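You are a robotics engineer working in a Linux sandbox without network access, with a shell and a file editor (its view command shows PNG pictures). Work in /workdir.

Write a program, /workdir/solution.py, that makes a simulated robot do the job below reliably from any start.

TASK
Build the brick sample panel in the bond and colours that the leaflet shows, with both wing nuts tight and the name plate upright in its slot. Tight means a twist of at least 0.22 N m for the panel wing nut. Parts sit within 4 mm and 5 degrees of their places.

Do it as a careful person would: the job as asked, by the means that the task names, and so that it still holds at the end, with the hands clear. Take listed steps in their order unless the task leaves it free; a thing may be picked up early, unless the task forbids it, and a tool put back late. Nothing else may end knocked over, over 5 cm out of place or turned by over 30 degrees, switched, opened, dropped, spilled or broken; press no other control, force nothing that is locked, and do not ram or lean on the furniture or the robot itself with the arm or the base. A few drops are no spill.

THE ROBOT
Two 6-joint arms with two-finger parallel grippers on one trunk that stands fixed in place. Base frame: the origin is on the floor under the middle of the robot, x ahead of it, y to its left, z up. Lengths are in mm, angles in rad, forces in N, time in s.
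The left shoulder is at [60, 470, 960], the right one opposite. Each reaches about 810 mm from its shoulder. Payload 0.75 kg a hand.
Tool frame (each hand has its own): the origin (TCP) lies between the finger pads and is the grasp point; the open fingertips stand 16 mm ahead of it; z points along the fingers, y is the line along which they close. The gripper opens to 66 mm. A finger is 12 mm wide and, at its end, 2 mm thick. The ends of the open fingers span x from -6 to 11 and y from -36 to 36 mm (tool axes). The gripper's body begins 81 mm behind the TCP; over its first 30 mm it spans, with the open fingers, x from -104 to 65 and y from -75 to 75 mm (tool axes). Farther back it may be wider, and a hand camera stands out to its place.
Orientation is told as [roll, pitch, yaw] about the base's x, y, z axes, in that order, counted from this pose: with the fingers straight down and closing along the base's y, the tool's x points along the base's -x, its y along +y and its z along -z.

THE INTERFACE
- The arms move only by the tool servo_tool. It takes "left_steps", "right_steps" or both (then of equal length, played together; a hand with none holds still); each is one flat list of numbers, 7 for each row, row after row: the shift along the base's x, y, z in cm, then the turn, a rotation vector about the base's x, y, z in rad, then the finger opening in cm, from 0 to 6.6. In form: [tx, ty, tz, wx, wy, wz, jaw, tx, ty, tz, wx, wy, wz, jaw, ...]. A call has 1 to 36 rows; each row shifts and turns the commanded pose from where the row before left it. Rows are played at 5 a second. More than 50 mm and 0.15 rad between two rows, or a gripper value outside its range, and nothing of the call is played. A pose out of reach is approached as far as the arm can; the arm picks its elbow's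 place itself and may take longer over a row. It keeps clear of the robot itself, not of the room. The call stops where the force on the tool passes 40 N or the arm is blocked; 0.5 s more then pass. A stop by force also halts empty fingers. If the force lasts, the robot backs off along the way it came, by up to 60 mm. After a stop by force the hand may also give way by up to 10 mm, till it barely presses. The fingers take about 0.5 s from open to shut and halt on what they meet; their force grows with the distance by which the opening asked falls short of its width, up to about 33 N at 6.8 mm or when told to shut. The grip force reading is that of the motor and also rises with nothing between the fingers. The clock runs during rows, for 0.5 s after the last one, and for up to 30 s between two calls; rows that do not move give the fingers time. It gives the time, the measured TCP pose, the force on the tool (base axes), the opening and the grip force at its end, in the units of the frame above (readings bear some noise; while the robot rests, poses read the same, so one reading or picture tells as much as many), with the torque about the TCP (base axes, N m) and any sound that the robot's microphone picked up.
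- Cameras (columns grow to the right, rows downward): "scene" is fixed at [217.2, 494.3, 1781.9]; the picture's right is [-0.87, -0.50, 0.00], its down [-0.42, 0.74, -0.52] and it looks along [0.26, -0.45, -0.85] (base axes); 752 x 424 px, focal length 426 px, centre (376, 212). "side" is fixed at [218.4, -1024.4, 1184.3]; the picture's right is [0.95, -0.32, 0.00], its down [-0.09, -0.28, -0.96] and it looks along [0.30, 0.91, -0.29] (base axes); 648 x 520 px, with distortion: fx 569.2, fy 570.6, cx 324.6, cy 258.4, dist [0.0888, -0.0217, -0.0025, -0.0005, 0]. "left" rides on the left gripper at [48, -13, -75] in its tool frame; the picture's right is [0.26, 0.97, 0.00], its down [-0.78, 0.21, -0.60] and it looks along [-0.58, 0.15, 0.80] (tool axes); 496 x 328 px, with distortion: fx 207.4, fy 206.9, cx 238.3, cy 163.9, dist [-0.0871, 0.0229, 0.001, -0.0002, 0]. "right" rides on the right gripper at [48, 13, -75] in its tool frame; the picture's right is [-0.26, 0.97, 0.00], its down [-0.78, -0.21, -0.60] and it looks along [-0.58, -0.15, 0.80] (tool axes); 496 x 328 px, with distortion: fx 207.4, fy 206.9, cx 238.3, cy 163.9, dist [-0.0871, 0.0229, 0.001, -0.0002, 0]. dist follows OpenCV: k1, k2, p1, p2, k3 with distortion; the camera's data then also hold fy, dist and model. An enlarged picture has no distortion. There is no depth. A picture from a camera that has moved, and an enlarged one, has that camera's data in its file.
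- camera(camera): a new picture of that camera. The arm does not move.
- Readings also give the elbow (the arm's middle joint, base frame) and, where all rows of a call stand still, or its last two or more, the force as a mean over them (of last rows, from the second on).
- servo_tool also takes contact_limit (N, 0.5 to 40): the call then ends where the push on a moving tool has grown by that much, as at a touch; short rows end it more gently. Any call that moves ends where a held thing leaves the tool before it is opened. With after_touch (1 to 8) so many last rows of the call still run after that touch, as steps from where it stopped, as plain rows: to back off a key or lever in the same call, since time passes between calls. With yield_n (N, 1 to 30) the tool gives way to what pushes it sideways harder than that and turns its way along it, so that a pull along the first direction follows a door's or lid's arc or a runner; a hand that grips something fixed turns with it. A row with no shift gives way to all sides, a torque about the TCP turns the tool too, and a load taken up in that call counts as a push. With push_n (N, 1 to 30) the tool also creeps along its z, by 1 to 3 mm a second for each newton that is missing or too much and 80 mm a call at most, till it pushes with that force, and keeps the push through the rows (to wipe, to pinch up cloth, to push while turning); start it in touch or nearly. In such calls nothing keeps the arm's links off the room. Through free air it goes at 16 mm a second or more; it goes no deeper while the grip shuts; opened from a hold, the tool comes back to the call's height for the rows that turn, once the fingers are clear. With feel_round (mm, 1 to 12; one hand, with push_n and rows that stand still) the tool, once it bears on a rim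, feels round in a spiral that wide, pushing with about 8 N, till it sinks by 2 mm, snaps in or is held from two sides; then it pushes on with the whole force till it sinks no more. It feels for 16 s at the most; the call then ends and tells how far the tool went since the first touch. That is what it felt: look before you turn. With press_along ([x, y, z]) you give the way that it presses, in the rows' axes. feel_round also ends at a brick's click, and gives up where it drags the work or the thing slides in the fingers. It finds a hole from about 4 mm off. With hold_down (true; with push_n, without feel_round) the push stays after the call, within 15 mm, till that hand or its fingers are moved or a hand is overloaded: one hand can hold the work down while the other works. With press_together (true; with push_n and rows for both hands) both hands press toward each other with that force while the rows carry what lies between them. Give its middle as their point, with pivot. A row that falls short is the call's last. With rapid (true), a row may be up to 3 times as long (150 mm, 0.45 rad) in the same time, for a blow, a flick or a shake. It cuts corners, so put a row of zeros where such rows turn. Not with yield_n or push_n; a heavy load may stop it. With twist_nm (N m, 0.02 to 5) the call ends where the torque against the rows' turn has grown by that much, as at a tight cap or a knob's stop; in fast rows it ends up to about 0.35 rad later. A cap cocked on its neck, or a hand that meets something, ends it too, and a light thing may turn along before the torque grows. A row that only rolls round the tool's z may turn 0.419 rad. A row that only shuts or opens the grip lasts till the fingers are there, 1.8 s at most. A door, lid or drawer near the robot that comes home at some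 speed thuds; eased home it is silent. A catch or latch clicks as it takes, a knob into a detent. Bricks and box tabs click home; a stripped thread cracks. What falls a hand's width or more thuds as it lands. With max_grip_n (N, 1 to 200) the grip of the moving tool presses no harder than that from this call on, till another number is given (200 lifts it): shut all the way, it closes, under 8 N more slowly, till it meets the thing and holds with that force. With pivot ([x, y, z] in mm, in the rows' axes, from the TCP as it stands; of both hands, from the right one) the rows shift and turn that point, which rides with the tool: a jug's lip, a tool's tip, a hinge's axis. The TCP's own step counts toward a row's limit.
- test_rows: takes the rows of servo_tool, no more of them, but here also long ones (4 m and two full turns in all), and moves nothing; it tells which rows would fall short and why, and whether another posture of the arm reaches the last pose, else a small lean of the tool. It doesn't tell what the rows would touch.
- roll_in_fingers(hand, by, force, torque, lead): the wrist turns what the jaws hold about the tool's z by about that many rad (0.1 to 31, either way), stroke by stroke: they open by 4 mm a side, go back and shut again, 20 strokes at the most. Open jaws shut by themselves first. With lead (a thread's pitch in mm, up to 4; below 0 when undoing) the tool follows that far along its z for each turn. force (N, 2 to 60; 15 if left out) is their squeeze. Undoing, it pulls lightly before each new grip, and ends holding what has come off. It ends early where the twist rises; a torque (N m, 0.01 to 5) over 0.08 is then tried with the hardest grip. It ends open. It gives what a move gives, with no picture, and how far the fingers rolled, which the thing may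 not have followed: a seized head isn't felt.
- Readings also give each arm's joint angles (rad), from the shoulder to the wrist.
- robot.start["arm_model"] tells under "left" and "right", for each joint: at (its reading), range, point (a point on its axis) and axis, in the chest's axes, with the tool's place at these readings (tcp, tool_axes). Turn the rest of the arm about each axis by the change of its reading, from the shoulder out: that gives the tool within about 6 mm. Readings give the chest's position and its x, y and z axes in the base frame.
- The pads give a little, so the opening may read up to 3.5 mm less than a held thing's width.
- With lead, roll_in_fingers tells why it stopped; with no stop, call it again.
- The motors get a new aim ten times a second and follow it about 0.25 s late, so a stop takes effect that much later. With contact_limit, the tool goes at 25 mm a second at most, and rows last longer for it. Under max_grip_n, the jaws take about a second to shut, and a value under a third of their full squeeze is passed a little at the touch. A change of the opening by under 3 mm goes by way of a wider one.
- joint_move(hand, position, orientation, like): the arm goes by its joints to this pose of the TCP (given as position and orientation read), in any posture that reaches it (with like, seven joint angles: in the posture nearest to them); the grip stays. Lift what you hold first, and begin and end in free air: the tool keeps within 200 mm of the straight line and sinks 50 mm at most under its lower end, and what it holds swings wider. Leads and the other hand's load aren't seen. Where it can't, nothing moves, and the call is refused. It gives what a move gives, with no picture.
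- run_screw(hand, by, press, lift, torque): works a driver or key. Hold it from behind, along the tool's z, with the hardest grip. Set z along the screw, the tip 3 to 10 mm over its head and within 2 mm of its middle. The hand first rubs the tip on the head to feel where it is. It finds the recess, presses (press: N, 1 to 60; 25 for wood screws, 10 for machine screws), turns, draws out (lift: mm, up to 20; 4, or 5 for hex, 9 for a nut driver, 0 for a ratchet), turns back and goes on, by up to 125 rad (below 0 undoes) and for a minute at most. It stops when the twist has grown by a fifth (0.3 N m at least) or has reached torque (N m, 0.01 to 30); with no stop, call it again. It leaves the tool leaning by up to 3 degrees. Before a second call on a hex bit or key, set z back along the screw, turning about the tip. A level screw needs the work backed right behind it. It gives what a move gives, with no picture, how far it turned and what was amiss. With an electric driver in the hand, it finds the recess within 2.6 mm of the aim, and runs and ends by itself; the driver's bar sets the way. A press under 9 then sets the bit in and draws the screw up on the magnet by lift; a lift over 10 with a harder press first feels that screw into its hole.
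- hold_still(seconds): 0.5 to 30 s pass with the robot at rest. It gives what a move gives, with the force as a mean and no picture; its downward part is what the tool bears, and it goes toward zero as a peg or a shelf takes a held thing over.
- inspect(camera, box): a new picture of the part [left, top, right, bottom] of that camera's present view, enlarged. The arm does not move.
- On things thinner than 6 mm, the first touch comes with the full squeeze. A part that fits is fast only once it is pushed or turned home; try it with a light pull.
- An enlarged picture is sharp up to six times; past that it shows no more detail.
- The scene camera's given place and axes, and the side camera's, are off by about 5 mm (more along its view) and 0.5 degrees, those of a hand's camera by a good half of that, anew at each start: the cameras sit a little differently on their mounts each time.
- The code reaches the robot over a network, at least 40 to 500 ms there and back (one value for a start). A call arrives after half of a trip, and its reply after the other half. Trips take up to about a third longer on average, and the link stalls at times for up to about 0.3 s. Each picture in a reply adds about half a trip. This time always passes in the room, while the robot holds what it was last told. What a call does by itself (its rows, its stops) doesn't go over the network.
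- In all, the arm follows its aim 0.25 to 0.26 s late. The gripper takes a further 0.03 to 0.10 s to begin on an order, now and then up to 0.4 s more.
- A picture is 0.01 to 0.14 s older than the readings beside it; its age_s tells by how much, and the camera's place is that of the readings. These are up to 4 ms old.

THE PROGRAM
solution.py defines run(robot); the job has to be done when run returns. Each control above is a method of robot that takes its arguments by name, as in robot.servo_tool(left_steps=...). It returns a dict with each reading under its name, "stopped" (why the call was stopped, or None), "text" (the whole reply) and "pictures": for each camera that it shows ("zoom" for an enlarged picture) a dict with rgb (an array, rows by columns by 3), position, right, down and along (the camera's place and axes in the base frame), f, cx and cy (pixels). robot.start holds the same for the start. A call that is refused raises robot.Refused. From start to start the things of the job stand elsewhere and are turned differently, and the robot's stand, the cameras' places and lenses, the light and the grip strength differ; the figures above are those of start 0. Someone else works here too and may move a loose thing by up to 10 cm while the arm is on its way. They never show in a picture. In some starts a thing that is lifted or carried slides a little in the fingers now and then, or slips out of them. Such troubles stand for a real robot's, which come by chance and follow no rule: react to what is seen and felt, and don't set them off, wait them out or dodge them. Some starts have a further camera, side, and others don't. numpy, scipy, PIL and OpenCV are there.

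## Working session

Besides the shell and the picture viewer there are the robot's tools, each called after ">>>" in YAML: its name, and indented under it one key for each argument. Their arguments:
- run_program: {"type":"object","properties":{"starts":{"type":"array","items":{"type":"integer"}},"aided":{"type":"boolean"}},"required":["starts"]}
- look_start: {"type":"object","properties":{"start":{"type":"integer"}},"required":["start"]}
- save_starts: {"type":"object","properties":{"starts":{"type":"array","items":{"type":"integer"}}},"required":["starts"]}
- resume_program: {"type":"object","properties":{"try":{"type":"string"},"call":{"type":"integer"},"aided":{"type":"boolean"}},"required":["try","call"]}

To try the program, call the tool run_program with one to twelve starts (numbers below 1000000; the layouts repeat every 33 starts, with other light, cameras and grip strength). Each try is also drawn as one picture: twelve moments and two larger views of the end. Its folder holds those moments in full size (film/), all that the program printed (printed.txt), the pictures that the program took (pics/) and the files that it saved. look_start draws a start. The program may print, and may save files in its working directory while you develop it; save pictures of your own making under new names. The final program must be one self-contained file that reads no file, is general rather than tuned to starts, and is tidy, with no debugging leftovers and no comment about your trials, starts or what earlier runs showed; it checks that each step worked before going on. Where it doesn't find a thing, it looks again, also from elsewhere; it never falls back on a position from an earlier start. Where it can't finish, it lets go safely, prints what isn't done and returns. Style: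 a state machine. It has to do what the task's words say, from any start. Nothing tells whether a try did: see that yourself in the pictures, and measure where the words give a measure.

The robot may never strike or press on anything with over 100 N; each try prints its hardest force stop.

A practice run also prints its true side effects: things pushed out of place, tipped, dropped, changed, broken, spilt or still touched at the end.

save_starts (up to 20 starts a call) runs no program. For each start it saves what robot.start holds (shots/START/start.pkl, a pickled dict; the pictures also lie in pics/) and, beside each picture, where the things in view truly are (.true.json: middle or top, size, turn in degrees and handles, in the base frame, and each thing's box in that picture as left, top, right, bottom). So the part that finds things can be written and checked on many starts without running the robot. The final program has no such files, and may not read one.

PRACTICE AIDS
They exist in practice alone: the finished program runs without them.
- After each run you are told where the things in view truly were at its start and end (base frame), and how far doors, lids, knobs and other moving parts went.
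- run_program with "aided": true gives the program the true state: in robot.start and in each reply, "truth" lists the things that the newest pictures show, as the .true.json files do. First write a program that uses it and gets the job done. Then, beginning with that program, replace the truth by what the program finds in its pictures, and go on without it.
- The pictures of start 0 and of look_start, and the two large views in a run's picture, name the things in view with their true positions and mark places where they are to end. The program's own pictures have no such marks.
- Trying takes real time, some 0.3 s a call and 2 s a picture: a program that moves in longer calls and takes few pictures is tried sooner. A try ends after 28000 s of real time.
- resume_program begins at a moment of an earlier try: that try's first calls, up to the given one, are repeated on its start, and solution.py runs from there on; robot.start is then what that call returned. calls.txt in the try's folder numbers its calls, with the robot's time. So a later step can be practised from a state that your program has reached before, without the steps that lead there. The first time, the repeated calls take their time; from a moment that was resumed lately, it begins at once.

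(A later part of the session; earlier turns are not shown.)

View /workdir/runs/053_start23/film.png

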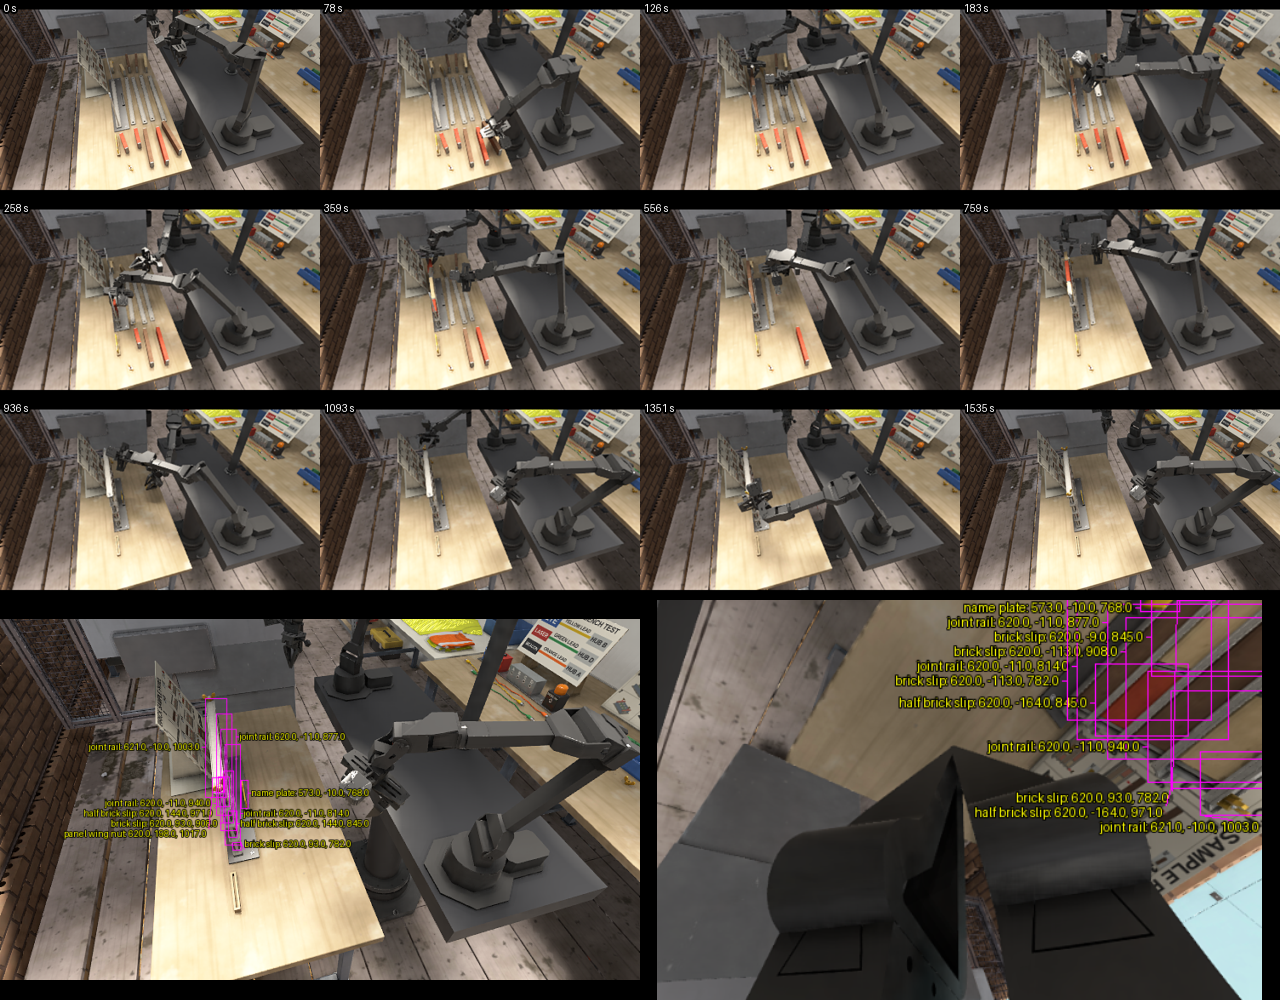

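```bash
cd /workdir; ls runs | tail -5; grep -nE "tighten| at -?[0-9]|height" runs/053*/log.txt | head -60; cat runs/053*/printed.txt | tail -30
```

```text
049_start37
050_start20
051_start21
052_start22
053_start23
675:#692 968s height 6.95 lag 0.14 0.4
678:#695 977s end at -45 None right [621.5 -218.5 1036.7] q [0.72 0.62 1.37 1.37 -1.07 -1.16] F [-0.9 -3.9 0.9] M [-0.04 -0.01 0.16] gap 3.2 13.6
680:#697 986s end at -45 None right [621.9 -219.1 1036.3] q [0.72 0.62 1.37 1.37 -1.06 -1.18] F [-3.3 -4.7 0.0] M [-0.20 -0.02 0.17] gap 36.3 23.3
682:#699 995s end at -45 None right [621.8 -219.0 1036.2] q [0.72 0.62 1.37 1.36 -1.06 -1.16] F [-1.7 -3.3 1.1] M [-0.07 0.02 0.17] gap 3.2 14.4
684:#701 1003s end at -45 None right [621.9 -218.9 1035.5] q [0.72 0.62 1.37 1.36 -1.07 -1.17] F [-2.6 -3.4 0.6] M [-0.13 0.01 0.18] gap 36.2 22.8
686:#703 1013s end at -45 None right [622.4 -220.0 1036.5] q [0.72 0.62 1.37 1.36 -1.06 -1.16] F [0.9 -2.2 0.0] M [-0.02 -0.06 0.15] gap 3.2 14.4
688:#705 1020s end at -45 None right [622.1 -219.1 1035.8] q [0.72 0.62 1.37 1.36 -1.07 -1.17] F [-1.3 -4.0 2.0] M [-0.17 -0.01 0.18] gap 36.4 23.1
690:#707 1030s end at -45 None right [622.7 -219.2 1032.9] q [0.72 0.63 1.36 1.37 -1.07 -1.17] F [-1.4 -1.1 -0.1] M [-0.12 0.00 0.15] gap 10.9 13.8
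693:#709 1033s height 4.16 lag -0.38 0.36
696:#710 1038s end at -45 None right [622.7 -218.5 1032.8] q [0.72 0.63 1.37 1.36 -1.07 -1.16] F [-0.3 -1.8 1.2] M [-0.22 0.06 0.17] gap 35.9 23.1
699:#712 1042s height 3.72 lag 2.0 0.4
702:#713 1048s end at -45 None right [622.8 -219.1 1033.5] q [0.72 0.63 1.37 1.36 -1.07 -1.15] F [-0.6 -2.6 2.0] M [-0.05 0.03 0.12] gap 3.0 14.5
704:#715 1055s end at -45 None right [623.7 -219.3 1032.7] q [0.72 0.63 1.37 1.35 -1.07 -1.16] F [3.6 -1.1 0.6] M [-0.15 -0.01 0.15] gap 35.5 23.2
706:#717 1065s end at -45 None right [622.6 -218.7 1033.0] q [0.72 0.63 1.37 1.35 -1.07 -1.14] F [2.0 -1.9 0.5] M [-0.01 -0.02 0.15] gap 3.3 13.9
708:#719 1072s end at -45 None right [623.9 -219.3 1031.5] q [0.72 0.63 1.37 1.36 -1.07 -1.17] F [-0.5 -2.8 0.6] M [-0.20 0.08 0.16] gap 35.7 22.5
710:#721 1082s end at -45 None right [623.3 -219.0 1031.7] q [0.72 0.63 1.36 1.36 -1.08 -1.15] F [-1.4 -3.7 1.4] M [-0.01 0.00 0.16] gap 3.1 14.0
712:#723 1089s end at -45 None right [623.2 -218.7 1031.1] q [0.72 0.63 1.37 1.35 -1.07 -1.16] F [0.0 -2.0 -0.1] M [-0.24 0.04 0.14] gap 36.0 22.7
714:#725 1099s end at -45 None right [623.4 -219.1 1031.0] q [0.72 0.64 1.36 1.35 -1.08 -1.14] F [0.0 -2.1 1.4] M [-0.02 -0.04 0.16] gap 3.1 13.6
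716:#727 1107s end at -45 None right [623.3 -219.2 1031.6] q [0.72 0.64 1.36 1.35 -1.08 -1.16] F [-3.2 -4.5 1.3] M [-0.17 0.09 0.13] gap 36.0 23.1
719:#729 1110s height 1.24 lag -0.14 0.4
722:#730 1116s end at -45 None right [623.2 -219.1 1030.0] q [0.72 0.63 1.37 1.35 -1.07 -1.13] F [0.5 -1.0 -0.2] M [-0.01 0.02 0.12] gap 3.1 14.0
724:#732 1125s end at -45 None right [622.6 -218.9 1029.2] q [0.72 0.64 1.37 1.36 -1.08 -1.16] F [-1.0 -2.8 -1.4] M [-0.21 0.00 0.15] gap 35.9 23.2
726:#734 1134s end at -45 None right [622.5 -218.4 1030.8] q [0.72 0.63 1.37 1.35 -1.07 -1.14] F [-0.5 -2.3 0.4] M [0.01 0.06 0.18] gap 3.2 14.6
728:#736 1144s end at -45 None right [624.3 -219.3 1031.7] q [0.72 0.64 1.36 1.35 -1.08 -1.16] F [-1.4 -3.4 0.8] M [-0.18 0.13 0.13] gap 35.3 22.9
730:#738 1153s end at -45 None right [623.7 -219.0 1030.9] q [0.72 0.63 1.36 1.36 -1.07 -1.15] F [-0.5 -3.1 -1.4] M [-0.03 0.02 0.14] gap 3.2 14.4
732:#740 1162s end at -45 None right [624.2 -219.5 1033.0] q [0.72 0.64 1.36 1.36 -1.08 -1.16] F [1.8 -1.6 1.5] M [-0.08 0.13 0.09] gap 35.6 21.7
734:#742 1172s end at -45 None right [624.0 -220.0 1030.3] q [0.72 0.63 1.37 1.35 -1.07 -1.14] F [1.1 -2.4 -0.1] M [0.00 -0.04 0.18] gap 2.9 14.6
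737:#746 1182s end at -31 stopped in row 13 (right hand): the torque grew by the amount asked; the commanded pose is now the measured one right [625.8 -219.3 1032.0] q [0.65 0.52 1.57 1.07 -0.84 -0.93] F [-6.7 -5.2 -2.1] M [-0.11 0.07 0.19] gap 35.7 22.8
740:#748 1185s height -0.53 lag 4.6 0.44
742:#750 1190s tighten 64 55 0.155 right [620.3 -213.0 1030.2] q [0.13 0.75 1.15 -1.57 -1.26 1.18] F [-5.6 0.6 0.3] M [-0.10 0.01 0.00] gap 3.7 14.0
743:#751 1191s at 48 right [620.3 -213.0 1029.9] q [0.15 0.66 1.32 -1.48 -1.12 1.09] F [7.9 1.6 -1.8] M [-0.05 0.01 0.33] gap 3.8 14.9
744:#752 1193s at 40 right [620.7 -212.5 1030.7] q [0.18 0.58 1.46 -1.34 -0.98 0.97] F [8.9 1.3 -2.2] M [-0.06 0.04 0.35] gap 3.8 14.3
745:#753 1194s at 32 right [621.5 -212.8 1029.5] q [0.21 0.53 1.56 -1.19 -0.85 0.85] F [7.9 0.0 -3.8] M [0.13 -0.11 0.39] gap 4.2 15.3
746:#754 1196s at 24 right [622.1 -212.9 1030.2] q [0.26 0.48 1.64 -1.00 -0.73 0.72] F [4.8 0.5 -3.2] M [0.08 -0.05 0.32] gap 4.2 14.2
747:#755 1197s at 16 right [622.5 -213.5 1028.8] q [0.32 0.44 1.71 -0.74 -0.63 0.51] F [9.2 2.5 -3.6] M [-0.06 -0.03 0.35] gap 4.3 15.0
748:#756 1198s at 8 right [623.1 -213.9 1029.0] q [0.37 0.42 1.74 -0.43 -0.56 0.26] F [10.0 3.6 -3.6] M [0.01 -0.01 0.36] gap 4.3 14.8
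749:#757 1200s at 0 right [623.8 -215.3 1029.5] q [0.44 0.41 1.76 -0.04 -0.54 -0.04] F [10.3 2.8 -3.3] M [0.01 -0.12 0.37] gap 4.3 14.5
750:#758 1201s at -8 right [623.2 -215.1 1030.5] q [0.50 0.42 1.75 0.33 -0.56 -0.35] F [-0.8 -1.8 -2.1] M [-0.09 0.04 0.41] gap 4.2 14.6
751:#759 1203s at -16 right [624.0 -216.6 1029.7] q [0.56 0.44 1.71 0.65 -0.64 -0.61] F [-4.8 -4.3 -0.7] M [-0.12 0.18 0.42] gap 4.3 15.5
752:#760 1204s at -24 right [624.0 -216.6 1030.1] q [0.62 0.48 1.65 0.91 -0.73 -0.81] F [-0.3 -1.4 -1.0] M [-0.03 -0.02 0.49] gap 4.3 15.3
755:#762 1205s height -0.53 lag 8.4 0.44
823:#820 1299s height 6.2 lag 0.83 0.36
826:#823 1308s end at -45 None left [622.2 195.7 1038.3] q [0.18 0.64 1.33 -1.42 -1.09 1.16] F [-6.6 -0.4 0.1] M [0.03 0.00 0.14] gap 3.5 14.0
828:#825 1316s end at -45 None left [622.1 195.7 1035.7] q [0.18 0.65 1.33 -1.41 -1.09 1.17] F [-6.9 1.3 0.5] M [-0.02 0.13 0.17] gap 35.7 23.1
830:#827 1326s end at -45 None left [621.4 196.7 1037.7] q [0.18 0.64 1.33 -1.41 -1.09 1.15] F [-1.7 -1.0 0.2] M [0.05 -0.01 0.13] gap 3.1 14.0
832:#829 1334s end at -45 None left [621.8 196.4 1036.6] q [0.18 0.65 1.33 -1.41 -1.09 1.17] F [-7.7 2.1 0.0] M [-0.07 0.12 0.09] gap 35.6 23.0
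834:#831 1343s end at -45 None left [621.3 197.1 1036.7] q [0.17 0.65 1.33 -1.41 -1.10 1.16] F [-8.6 1.6 -0.3] M [0.12 0.14 0.16] gap 3.3 14.3
836:#833 1351s end at -45 None left [621.6 197.1 1035.0] q [0.17 0.65 1.33 -1.41 -1.09 1.17] F [-6.2 0.8 0.4] M [-0.06 0.12 0.12] gap 35.9 23.0
838:#835 1360s end at -45 None left [621.7 197.0 1036.3] q [0.17 0.65 1.33 -1.41 -1.10 1.15] F [-6.1 0.8 0.8] M [0.08 0.09 0.20] gap 3.3 13.8
840:#837 1368s end at -45 None left [621.3 195.7 1033.8] q [0.18 0.65 1.34 -1.41 -1.09 1.17] F [-4.4 -1.0 0.1] M [-0.01 0.14 0.17] gap 36.1 22.6
843:#839 1371s height 3.17 lag 2.49 0.41
846:#840 1378s end at -46 None left [621.7 196.5 1034.5] q [0.17 0.65 1.33 -1.42 -1.10 1.16] F [-9.2 3.1 0.1] M [0.02 0.10 0.19] gap 3.2 14.5
848:#842 1386s end at -45 None left [622.0 195.2 1034.9] q [0.18 0.65 1.33 -1.41 -1.09 1.17] F [-2.2 -2.6 0.9] M [-0.03 0.14 0.13] gap 35.4 23.1
850:#844 1395s end at -45 None left [622.1 196.9 1033.9] q [0.18 0.65 1.34 -1.41 -1.09 1.14] F [-6.3 0.3 -0.5] M [0.00 0.00 0.22] gap 3.0 14.8
852:#846 1403s end at -45 None left [621.9 196.2 1033.6] q [0.18 0.65 1.33 -1.41 -1.10 1.16] F [-4.2 0.6 0.0] M [-0.03 0.13 0.16] gap 35.7 22.6
854:#848 1412s end at -45 None left [622.2 196.3 1034.1] q [0.18 0.65 1.33 -1.42 -1.09 1.16] F [-4.8 1.1 0.3] M [-0.03 0.03 0.16] gap 3.3 13.6
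856:#850 1420s end at -46 None left [621.0 196.6 1033.3] q [0.17 0.65 1.33 -1.41 -1.10 1.16] F [-6.9 2.3 0.0] M [-0.05 0.13 0.18] gap 36.0 23.2
858:#852 1429s end at -45 None left [621.0 196.4 1033.4] q [0.18 0.65 1.33 -1.41 -1.10 1.15] F [-3.1 -1.1 -0.2] M [-0.07 -0.04 0.15] gap 3.0 13.5
860:#854 1438s end at -45 None left [621.9 196.4 1032.3] q [0.18 0.65 1.33 -1.41 -1.10 1.15] F [-5.3 -0.4 0.0] M [0.02 0.06 0.12] gap 35.8 21.8
863:#856 1442s height 0.57 lag 2.95 0.44
Trouble: no nut is found
```

```bash
cd /workdir; cat src/00_head* src/10_geometry* src/20_shapes*
```

```text
"""Builds the brick sample panel: four courses of slips between joint rails, the name plate and two wing nuts.

One Kalman filter holds the errors of both arms, of the cameras and of every part's pose; each picture is matched
against the edges of simple solid models and corrects all of them at once. The job itself is the state machine Job.
Lengths are in mm and angles in rad. Poses are 4 x 4 matrices. A part's frame has y along its length and z up,
with the origin in the middle of its underside.
"""
import collections
import functools
import itertools
import math

import cv2
import numpy as np
from scipy.ndimage import gaussian_filter1d
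from scipy.optimize import differential_evolution
from scipy.sparse.csgraph import dijkstra
from scipy.spatial import ConvexHull
from scipy.spatial.distance import cdist
from scipy.spatial.transform import Rotation
# Geometry and the arms' kinematics
DEG=np.pi/180
EX,EY,EZ=np.eye(3)
SIDE={'left':1,'right':-1}
DOWN=np.diag([-1.,1.,-1.])
FLANGE=np.array([[0.,0.,1.],[0.,1.,0.],[-1.,0.,0.]])
UPPER_ARM,UPPER_ARM_SKEW,FOREARM,WRIST_TO_TCP=np.hypot(60,300),np.arctan2(60,300),300.,200.
JOINT_LOW={1:np.array([-3.,-1.75,0.5,-2.95,0.17,-2.95]),-1:np.array([-3.,-1.75,0.5,-2.95,-1.75,-2.95])}
JOINT_HIGH={1:np.array([3.,1.19,3.,2.95,2.1,2.95]),-1:np.array([3.,1.19,3.,2.95,-0.17,2.95])}

def rx(a):
    c,s=math.cos(a),math.sin(a); return np.array([[1.,0,0],[0,c,-s],[0,s,c]])
def ry(a):
    c,s=math.cos(a),math.sin(a); return np.array([[c,0,s],[0,1,0],[-s,0,c]])
def rz(a):
    c,s=math.cos(a),math.sin(a); return np.array([[c,-s,0],[s,c,0],[0,0,1]])
def rotation(vector): return cv2.Rodrigues(np.array(vector,float))[0]
def rotation_vector(R): return Rotation.from_matrix(R).as_rotvec()
def norm(v,axis=-1): return np.linalg.norm(v,axis=axis)
def unit(v): return np.asarray(v,float)/(norm(v)[...,None]+1e-12)
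def wrap(angle,period=2*np.pi): return (angle+period/2)%period-period/2
def frame(R=np.eye(3),p=(0,0,0)):
    T=np.eye(4); T[:3,:3]=R; T[:3,3]=p; return T
def place(x,y,z,yaw=0.): return frame(rz(yaw),(x,y,z))
def inverse(T): return frame(T[:3,:3].T,-T[:3,:3].T@T[:3,3])
def apply(T,points): return np.asarray(points,float)@T[:3,:3].T+T[:3,3]
def shifted(T,shift): return frame(T[:3,:3],T[:3,3]+shift)
def turned(T,R,centre): return frame(R@T[:3,:3],R@(T[:3,3]-centre)+centre)
def yaw_of(T): return np.arctan2(-T[0,1],T[1,1])
def axes(z,y):
    """The rotation with this z axis and with its y axis nearest to y."""
    z=unit(z); y=unit(y-z*np.dot(y,z)); return np.column_stack([np.cross(y,z),y,z])
def difference(A,B):
    """The shift and the turn that lead from pose A to pose B, in base axes."""
    return np.r_[B[:3,3]-A[:3,3],rotation_vector(B[:3,:3]@A[:3,:3].T)]
def between(A,B,step,turn):
    """Even steps from pose A to pose B."""
    d=difference(A,B); count=int(max(1,np.ceil(norm(d[:3])/step),np.ceil(norm(d[3:])/turn)))
    return [frame(rotation(d[3:]*t)@A[:3,:3],A[:3,3]+d[:3]*t) for t in np.arange(1,count+1)/count]
def adjoint(T):
    """Maps a small shift and turn in T's own axes to a twist about the base's origin."""
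    R=T[:3,:3]; return np.block([[R,np.cross(T[:3,3],R.T).T],[np.zeros((3,3)),R]])
def shoulder(side): return np.array([60.,470.*side,960.])
def chain(side,q):
    """The tool's pose, the joints' axes and a point on each axis."""
    waist=rz(-side*q[0]); upper=waist@ry(q[1]); fore=upper@ry(q[2]-np.pi/2); rolled=fore@rx(-side*q[3]); bent=rolled@ry(q[4])
    root=shoulder(side); elbow=root+60*upper[:,0]+300*upper[:,2]; wrist=elbow+FOREARM*fore[:,0]
    tool=frame(bent@rx(-side*q[5])@FLANGE,wrist+WRIST_TO_TCP*bent[:,0])
    return tool,np.array([-side*EZ,waist[:,1],waist[:,1],-side*fore[:,0],rolled[:,1],-side*bent[:,0]]),np.array([root,root,elbow,wrist,wrist,wrist])
def joint_angles(side,T,wrist):
    """The joint angles that give a tool pose with the elbow up and the wrist bent down (1) or up (-1); nan beyond reach."""
    w=T[:3,3]-WRIST_TO_TCP*T[:3,2]-shoulder(side); d=norm(w)
    if not 50<d<UPPER_ARM+FOREARM: return np.full(6,np.nan)
    azimuth,elevation=np.arctan2(w[1],w[0]),np.arctan2(w[2],np.hypot(w[0],w[1]))
    lift=np.pi/2-elevation-np.arccos((UPPER_ARM**2+d*d-FOREARM**2)/(2*UPPER_ARM*d))-UPPER_ARM_SKEW
    bend=np.pi-np.arccos((UPPER_ARM**2+FOREARM**2-d*d)/(2*UPPER_ARM*FOREARM))+UPPER_ARM_SKEW
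    M=(rz(azimuth)@ry(lift+bend-np.pi/2)).T@T[:3,:3]@FLANGE.T
    return np.array([-side*azimuth,lift,bend,-side*np.arctan2(wrist*M[1,0],-wrist*M[2,0]),wrist*np.arccos(np.clip(M[0,0],-1,1)),-side*np.arctan2(wrist*M[0,1],wrist*M[0,2])])
def gravity(side,q,load):
    """The torque in N m that the arm's weight and a load in kg put on each joint."""
    T,directions,points=chain(side,q); torque=np.zeros(6)
    for mass,at,count in ((0.8,(points[0]+2*points[2])/3,2),(0.75,(points[2]+points[3])/2,3),(0.85,apply(T,[8,0,-105]),6),(load,T[:3,3],6)):
        arm=at-points[:count]
        torque[:count]+=9.81e-3*mass*(arm[:,0]*directions[:count,1]-arm[:,1]*directions[:count,0])
    return torque
def camera_mount(side):
    """A hand camera's nominal pose in the tool frame."""
    along=unit([-0.577,0.153*side,0.802])
    return frame(axes(along,np.cross(along,[0.256*side,0.9666,0])),[48.3,-12.8*side,-74.7])
# The job and solid models of its parts and of the gripper
COURSES=(('full brown','full brown'),('half red','full buff','half red'),('full brown','full brown'),('half buff','full red','half buff'))
TABLE_Z=740.
FULL,HALF,SLIP_HEIGHT,SLIP_THICK=203.,101.5,57.,20.
RAIL_LENGTH,RAIL_WIDTH,WEB,LIP=444.6,27.,6.,3.5
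ROD_Y,ROD_TOP,CHANNEL_FLOOR,FOOT_THICK=208.4,280.,14.,5.5
SLOT_X,SLOT_TOP,SLOT_WIDTH,SLOT_LENGTH,BLOCK_WIDTH,BLOCK_LENGTH=-48.,18.,5.5,102.,15.5,112.
PLATE_LENGTH,PLATE_HEIGHT,PLATE_THICK,HOLDER_FLOOR,HOLDER_TOP=100.,46.,4.,5.,17.
HUB_RADIUS,HUB_HEIGHT,NUT_HEIGHT,WING_THICK=8.1,11.5,23.,3.9
TIP_Z,TIP_X0,TIP_X1,ROOT_X0,ROOT_X1,TIP_THICK,ROOT_THICK=16.,-1.8,9.,-8.,15.,1.,18.
COLOURS=dict(table=(185,160,120),steel=(150,150,150),dark=(70,70,74),brown=(120,87,63),red=(190,77,49),buff=(195,163,112),mortar=(150,150,148),brass=(190,150,40),yellow=(200,170,35),wood=(170,140,100),hole=(35,33,32),paper=(185,185,172),black=(30,30,32),unknown=(128,128,128))
PAINT={name:number for number,name in enumerate(COLOURS)}
LOG_COLOURS=np.log(np.array(list(COLOURS.values()),float)+10)
MOST_PLANES=10

class Shape:
    """Convex solids that hide and block things, the edges that pictures are matched on, and balls that fill it."""
    def __init__(self): self.planes=[]; self.paints=[]; self.corners=[]; self.edges=[]; self.balls=[]
    def hull(self,corners,paint):
        planes=np.unique(ConvexHull(corners).equations.round(3),axis=0)
        self.planes.append(np.vstack([planes,np.tile(planes[:1],(MOST_PLANES-len(planes),1))]))
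        self.paints.append(PAINT[paint]); self.corners+=list(corners)
        return self
    def edge(self,start,end,face1,face2,radius=0.,weight=1.,sides=(-1,-1)):
        """An edge between two faces, rounded with a radius. With equal faces it is the outline of a round bar."""
        self.edges.append(np.r_[start,end,unit(face1),unit(face2),radius,weight,sides]); return self
    def box(self,low,high,paint,radius=0.,weights=(1,1,1),skip=()):
        """A box; weights are for its edges along x, y and z, and skip names faces (axis, 0 or 1) without edges."""
        self.hull(list(itertools.product(*zip(low,high))),paint)
        inner=np.array([low,high],float)+[[radius],[-radius]]
        for axis,i,j in itertools.product(range(3),(0,1),(0,1)):
            u,v=(axis+1)%3,(axis+2)%3
            if weights[axis] and (u,i) not in skip and (v,j) not in skip:
                ends=inner.copy(); ends[:,u],ends[:,v]=inner[i,u],inner[j,v]
                self.edge(*ends,np.eye(3)[u]*(2*i-1),np.eye(3)[v]*(2*j-1),radius,weights[axis])
        return self
    def block(self,low,high,paint): return self.box(low,high,paint,weights=(0,0,0))
    def post(self,x,y,bottom,top,radius,paint):
        self.hull([[x+radius*np.cos(a),y+radius*np.sin(a),z] for a in np.arange(8)*np.pi/4 for z in (bottom,top)],paint)
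        return self.edge([x,y,bottom],[x,y,top],EZ,EZ,radius).edge([x,y,top],[x,y,bottom],EZ,EZ,radius)
    def marking(self,corners,inner,outer,weight=1.):
        """An anticlockwise outline on a face that looks up."""
        for start,end in zip(corners,np.roll(corners,-1,0)):
            self.edge(start,end,EZ+[0,1e-3,0],EZ,0,weight,(PAINT[inner],PAINT[outer]))
        return self
    def rim(self,centre,radius,up,weight=1.):
        """The edge at one end of an upright cylinder."""
        corners=circle(centre,radius,10)
        for start,end in zip(corners,np.roll(corners,-1,0)): self.edge(start,end,up*EZ,(start+end)/2-centre,0,weight)
        return self
    def fill(self,low,high,radius):
        rows=[np.linspace(a+radius,b-radius,int(np.ceil((b-a-2*radius)/(1.3*radius)))+1) if b-a>2*radius else [(a+b)/2] for a,b in zip(low,high)]
        self.balls+=[[*centre,radius] for centre in itertools.product(*rows)]; return self
    def done(self):
        self.planes,self.paints,self.edges=np.array(self.planes,np.float32),np.array(self.paints),np.array(self.edges).reshape(-1,16)
        self.low,self.high,self.balls=np.min(self.corners,0),np.max(self.corners,0),np.array(self.balls).reshape(-1,4)
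        self.middle=(self.low+self.high)/2
        self.bounds=np.array(Shape().block(self.low,self.high,'unknown').planes) if len(self.balls) else self.planes
        return self

def circle(centre,radius,count=8):
    """A polygon whose sides' middles lie about on the circle."""
    a=np.arange(count)*2*np.pi/count
    return np.array(centre)+radius/np.cos(0.85*np.pi/count)*np.column_stack([np.cos(a),np.sin(a),0*a])
def slip_shape(colour,length):
    end=length/2; shape=Shape().box([-10,4.5-end,0],[10,end-4.5,SLIP_HEIGHT],colour,1.2,(0.7,1,0.7))
    shape.box([-8.8,-end,1],[8.8,5-end,SLIP_HEIGHT-1],'mortar',1.5,(0.5,0,0.5),[(1,1)])
    shape.box([-8.8,end-5,1],[8.8,end,SLIP_HEIGHT-1],'mortar',1.5,(0.5,0,0.5),[(1,0)])
    return shape.fill([-10,-end,0],[10,end,SLIP_HEIGHT],10)
def add_channel(shape,bottom,top,lips_below):
    """A rail's web with its lips."""
    end,side=RAIL_LENGTH/2,RAIL_WIDTH/2; shape.block([-side,-end,bottom],[side,end,top],'steel')
    for k in (-1,1):
        for z,up,lip in ((top,1,LIP),(bottom,-1,LIP*lips_below)):
            if lip: shape.hull([[k*x,y,z+up*h] for x,h in ((11,0),(side,0),(side,lip),(side-1,lip),(11,2)) for y in (-end,end)],'steel')
            shape.edge([k*side,-end,z+up*lip],[k*side,end,z+up*lip],k*EX,up*EZ)
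            shape.edge([-side,k*end,z],[side,k*end,z],k*EY,up*EZ)
        for j in (-1,1): shape.edge([j*side,k*end,bottom-LIP*lips_below],[j*side,k*end,top+LIP],j*EX,k*EY)
    return shape
def rail_shape():
    shape=add_channel(Shape(),LIP,LIP+WEB,True)
    for k in (-1,1): shape.marking(circle([0,k*ROD_Y,LIP+WEB],4.5),'hole','steel',1.5)
    return shape.fill([-RAIL_WIDTH/2,-RAIL_LENGTH/2,0],[RAIL_WIDTH/2,RAIL_LENGTH/2,WEB+2*LIP],9)
def add_pocket(shape,x,bottom,top,paint,weight):
    """A block with a slot for the name plate."""
    shape.box([x-BLOCK_WIDTH/2,-BLOCK_LENGTH/2,bottom],[x+BLOCK_WIDTH/2,BLOCK_LENGTH/2,top],paint,0,(weight,)*3)
    return shape.marking(np.array([[-1,-1,0],[1,-1,0],[1,1,0],[-1,1,0]])*[SLOT_WIDTH/2,SLOT_LENGTH/2,0]+[x,0,top],'hole',paint,2*weight*(paint=='dark'))
def base_shape():
    shape=Shape().box([-60.5,-239.5,0],[29,239.5,FOOT_THICK],'dark',0,(1,1,0),[(2,0)])
    add_channel(shape,FOOT_THICK,CHANNEL_FLOOR,False); add_pocket(shape,SLOT_X,FOOT_THICK,SLOT_TOP,'dark',0.4)
    for k in (-1,1):
        shape.post(0,k*ROD_Y,CHANNEL_FLOOR,ROD_TOP,4,'steel').marking(circle([-40.5,k*220,7],5),'steel','dark',0.6)
        shape.rim(np.array([0,k*ROD_Y,ROD_TOP]),3,1,0.5)
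    return shape
def table_shape():
    """The table's top, in the frame of the panel's base."""
    return Shape().block([-325,-550,-25],[225,550,0],'table')
def leaflet_shape():
    """The leaflet's stand, with the origin in the middle of the board's lower edge."""
    half,lean,high,deep=211,114,281.5,156.5
    board=np.array([[0,half,0],[0,-half,0],[lean,-half,high],[lean,half,high]],float); front=[-high,0,lean]
    shape=Shape().hull(np.vstack([board,board+3*EX]),'paper').box([0,-half,0],[deep,half,2],'paper',0,(0.5,0.5,0),[(2,0),(0,0)])
    for start,end,side in zip(board,np.roll(board,-1,0),(-EZ,-EY,board[2]-board[1],EY)):
        shape.edge(start,end,front,side).edge(start+3*EX,end+3*EX,-np.array(front),side,0,0.2)
    return shape
def plate_shape(bottom=0):
    low,high=[-PLATE_THICK/2,-PLATE_LENGTH/2,bottom],[PLATE_THICK/2,PLATE_LENGTH/2,bottom+PLATE_HEIGHT]
    return Shape().box(low,high,'yellow',0.4,(0.5,1,1)).fill(low,high,5)
def nut_shape():
    shape=Shape().post(0,0,0,HUB_HEIGHT,HUB_RADIUS,'brass').rim(HUB_HEIGHT*EZ,HUB_RADIUS,1).rim(0*EZ,HUB_RADIUS,-1)
    shape.marking(circle(HUB_HEIGHT*EZ,4.4),'unknown','brass',0.7)
    outline=np.array([[0,7.8,4.6],[0,20,13.7],[0,20,20],[0,17,NUT_HEIGHT],[0,11,NUT_HEIGHT],[0,6.3,12]])
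    for wing in (outline,outline@rz(np.pi)):
        shape.hull(np.vstack([wing+WING_THICK/2*EX,wing-WING_THICK/2*EX]),'brass')
        for start,end,k in ((a,b,k) for a,b in zip(wing,wing[1:]) for k in (-1,1)):
            outward=np.cross(end-start,EX)*np.sign(wing[0,1])
            shape.edge(start+k*WING_THICK/2*EX,end+k*WING_THICK/2*EX,k*EX,outward)
    return shape.fill([-8,-20,0],[8,20,NUT_HEIGHT],8)
def finger_shape(k):
    """The finger on the tool's side k, with its pad at y = 0."""
    def section(z,x0,x1,thick): return [[x0,0,z],[x1,0,z],[x1,k*thick,z],[x0,k*thick,z]]
    tip,root=section(TIP_Z,TIP_X0,TIP_X1,TIP_THICK),section(-20,ROOT_X0,ROOT_X1,ROOT_THICK)
    middle,knuckle=section(-36,-12,20,27),section(-50,-14,22,48)
    shape=Shape().hull(tip+root,'black').hull(root+middle,'black').hull(middle+knuckle,'black').hull(knuckle+section(-75,-14,22,48),'black')
    faces=np.array([[-1,0,0.15],[0,-k,0],[1,0,0.15],[0,k,0.48]])
    for i in range(4): shape.edge(tip[i],root[i],faces[i],faces[(i+1)%4])
    shape.edge(tip[0],tip[1],faces[1],EZ,0,2).edge(tip[2],tip[3],faces[3],EZ,0,2)
    for z,radius in ((14,2),(9,3),(2,4.5),(-7,6.5),(-18,9),(-32,13)):
        shape.balls+=[[3.5+x*max(0,9-0.22*z-radius),k*radius,z,radius] for x in (-1,1)]
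    shape.balls+=[[3.5+x*(7-0.2*z),2*k,z,2] for z in range(-4,-50,-9) for x in (-1,1)]
    return shape.fill([-12,min(0,k*46),-70],[20,max(0,k*46),-38],15)
def gripper_shape():
    shape=Shape()
    for low,high,radius in (([-24,-76,-102],[28,76,-74],13),([-31,-56,-102],[30,56,-74],14),([-39,-38,-102],[33,38,-74],14),
            ([-104,-24,-140],[-45,24,-90],16),([-45,-32,-160],[28,32,-102],22),([-25,-30,-225],[25,30,-160],27)):
        shape.block(low,high,'black').fill(low,high,radius)
    return shape.fill([38,-22,-98],[70,22,-68],14)

@functools.lru_cache(None)
def shape_of(kind):
    """The model of a kind of thing; a slip's kind is its size and colour, as in 'full red'."""
    size,_,colour=kind.partition(' ')
    if size in ('full','half'): return slip_shape(colour,FULL if size=='full' else HALF).done()
    makers={'rail':rail_shape,'base':base_shape,'table':table_shape,'leaflet':leaflet_shape,'plate':plate_shape,'nut':nut_shape,'gripper':gripper_shape,
        'holder':lambda:add_pocket(Shape(),0,0,HOLDER_TOP,'wood',0.7),'plate in holder':lambda:add_pocket(plate_shape(HOLDER_FLOOR),0,0,HOLDER_TOP,'wood',0.7),
        'finger -':lambda:finger_shape(-1),'finger +':lambda:finger_shape(1),
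        'platform':lambda:Shape().block([-300,-700,800],[170,700,900],'black'),'limb':lambda:Shape().block([-32,-32,-20],[32,32,320],'black')}
    return makers[kind]().done()
```

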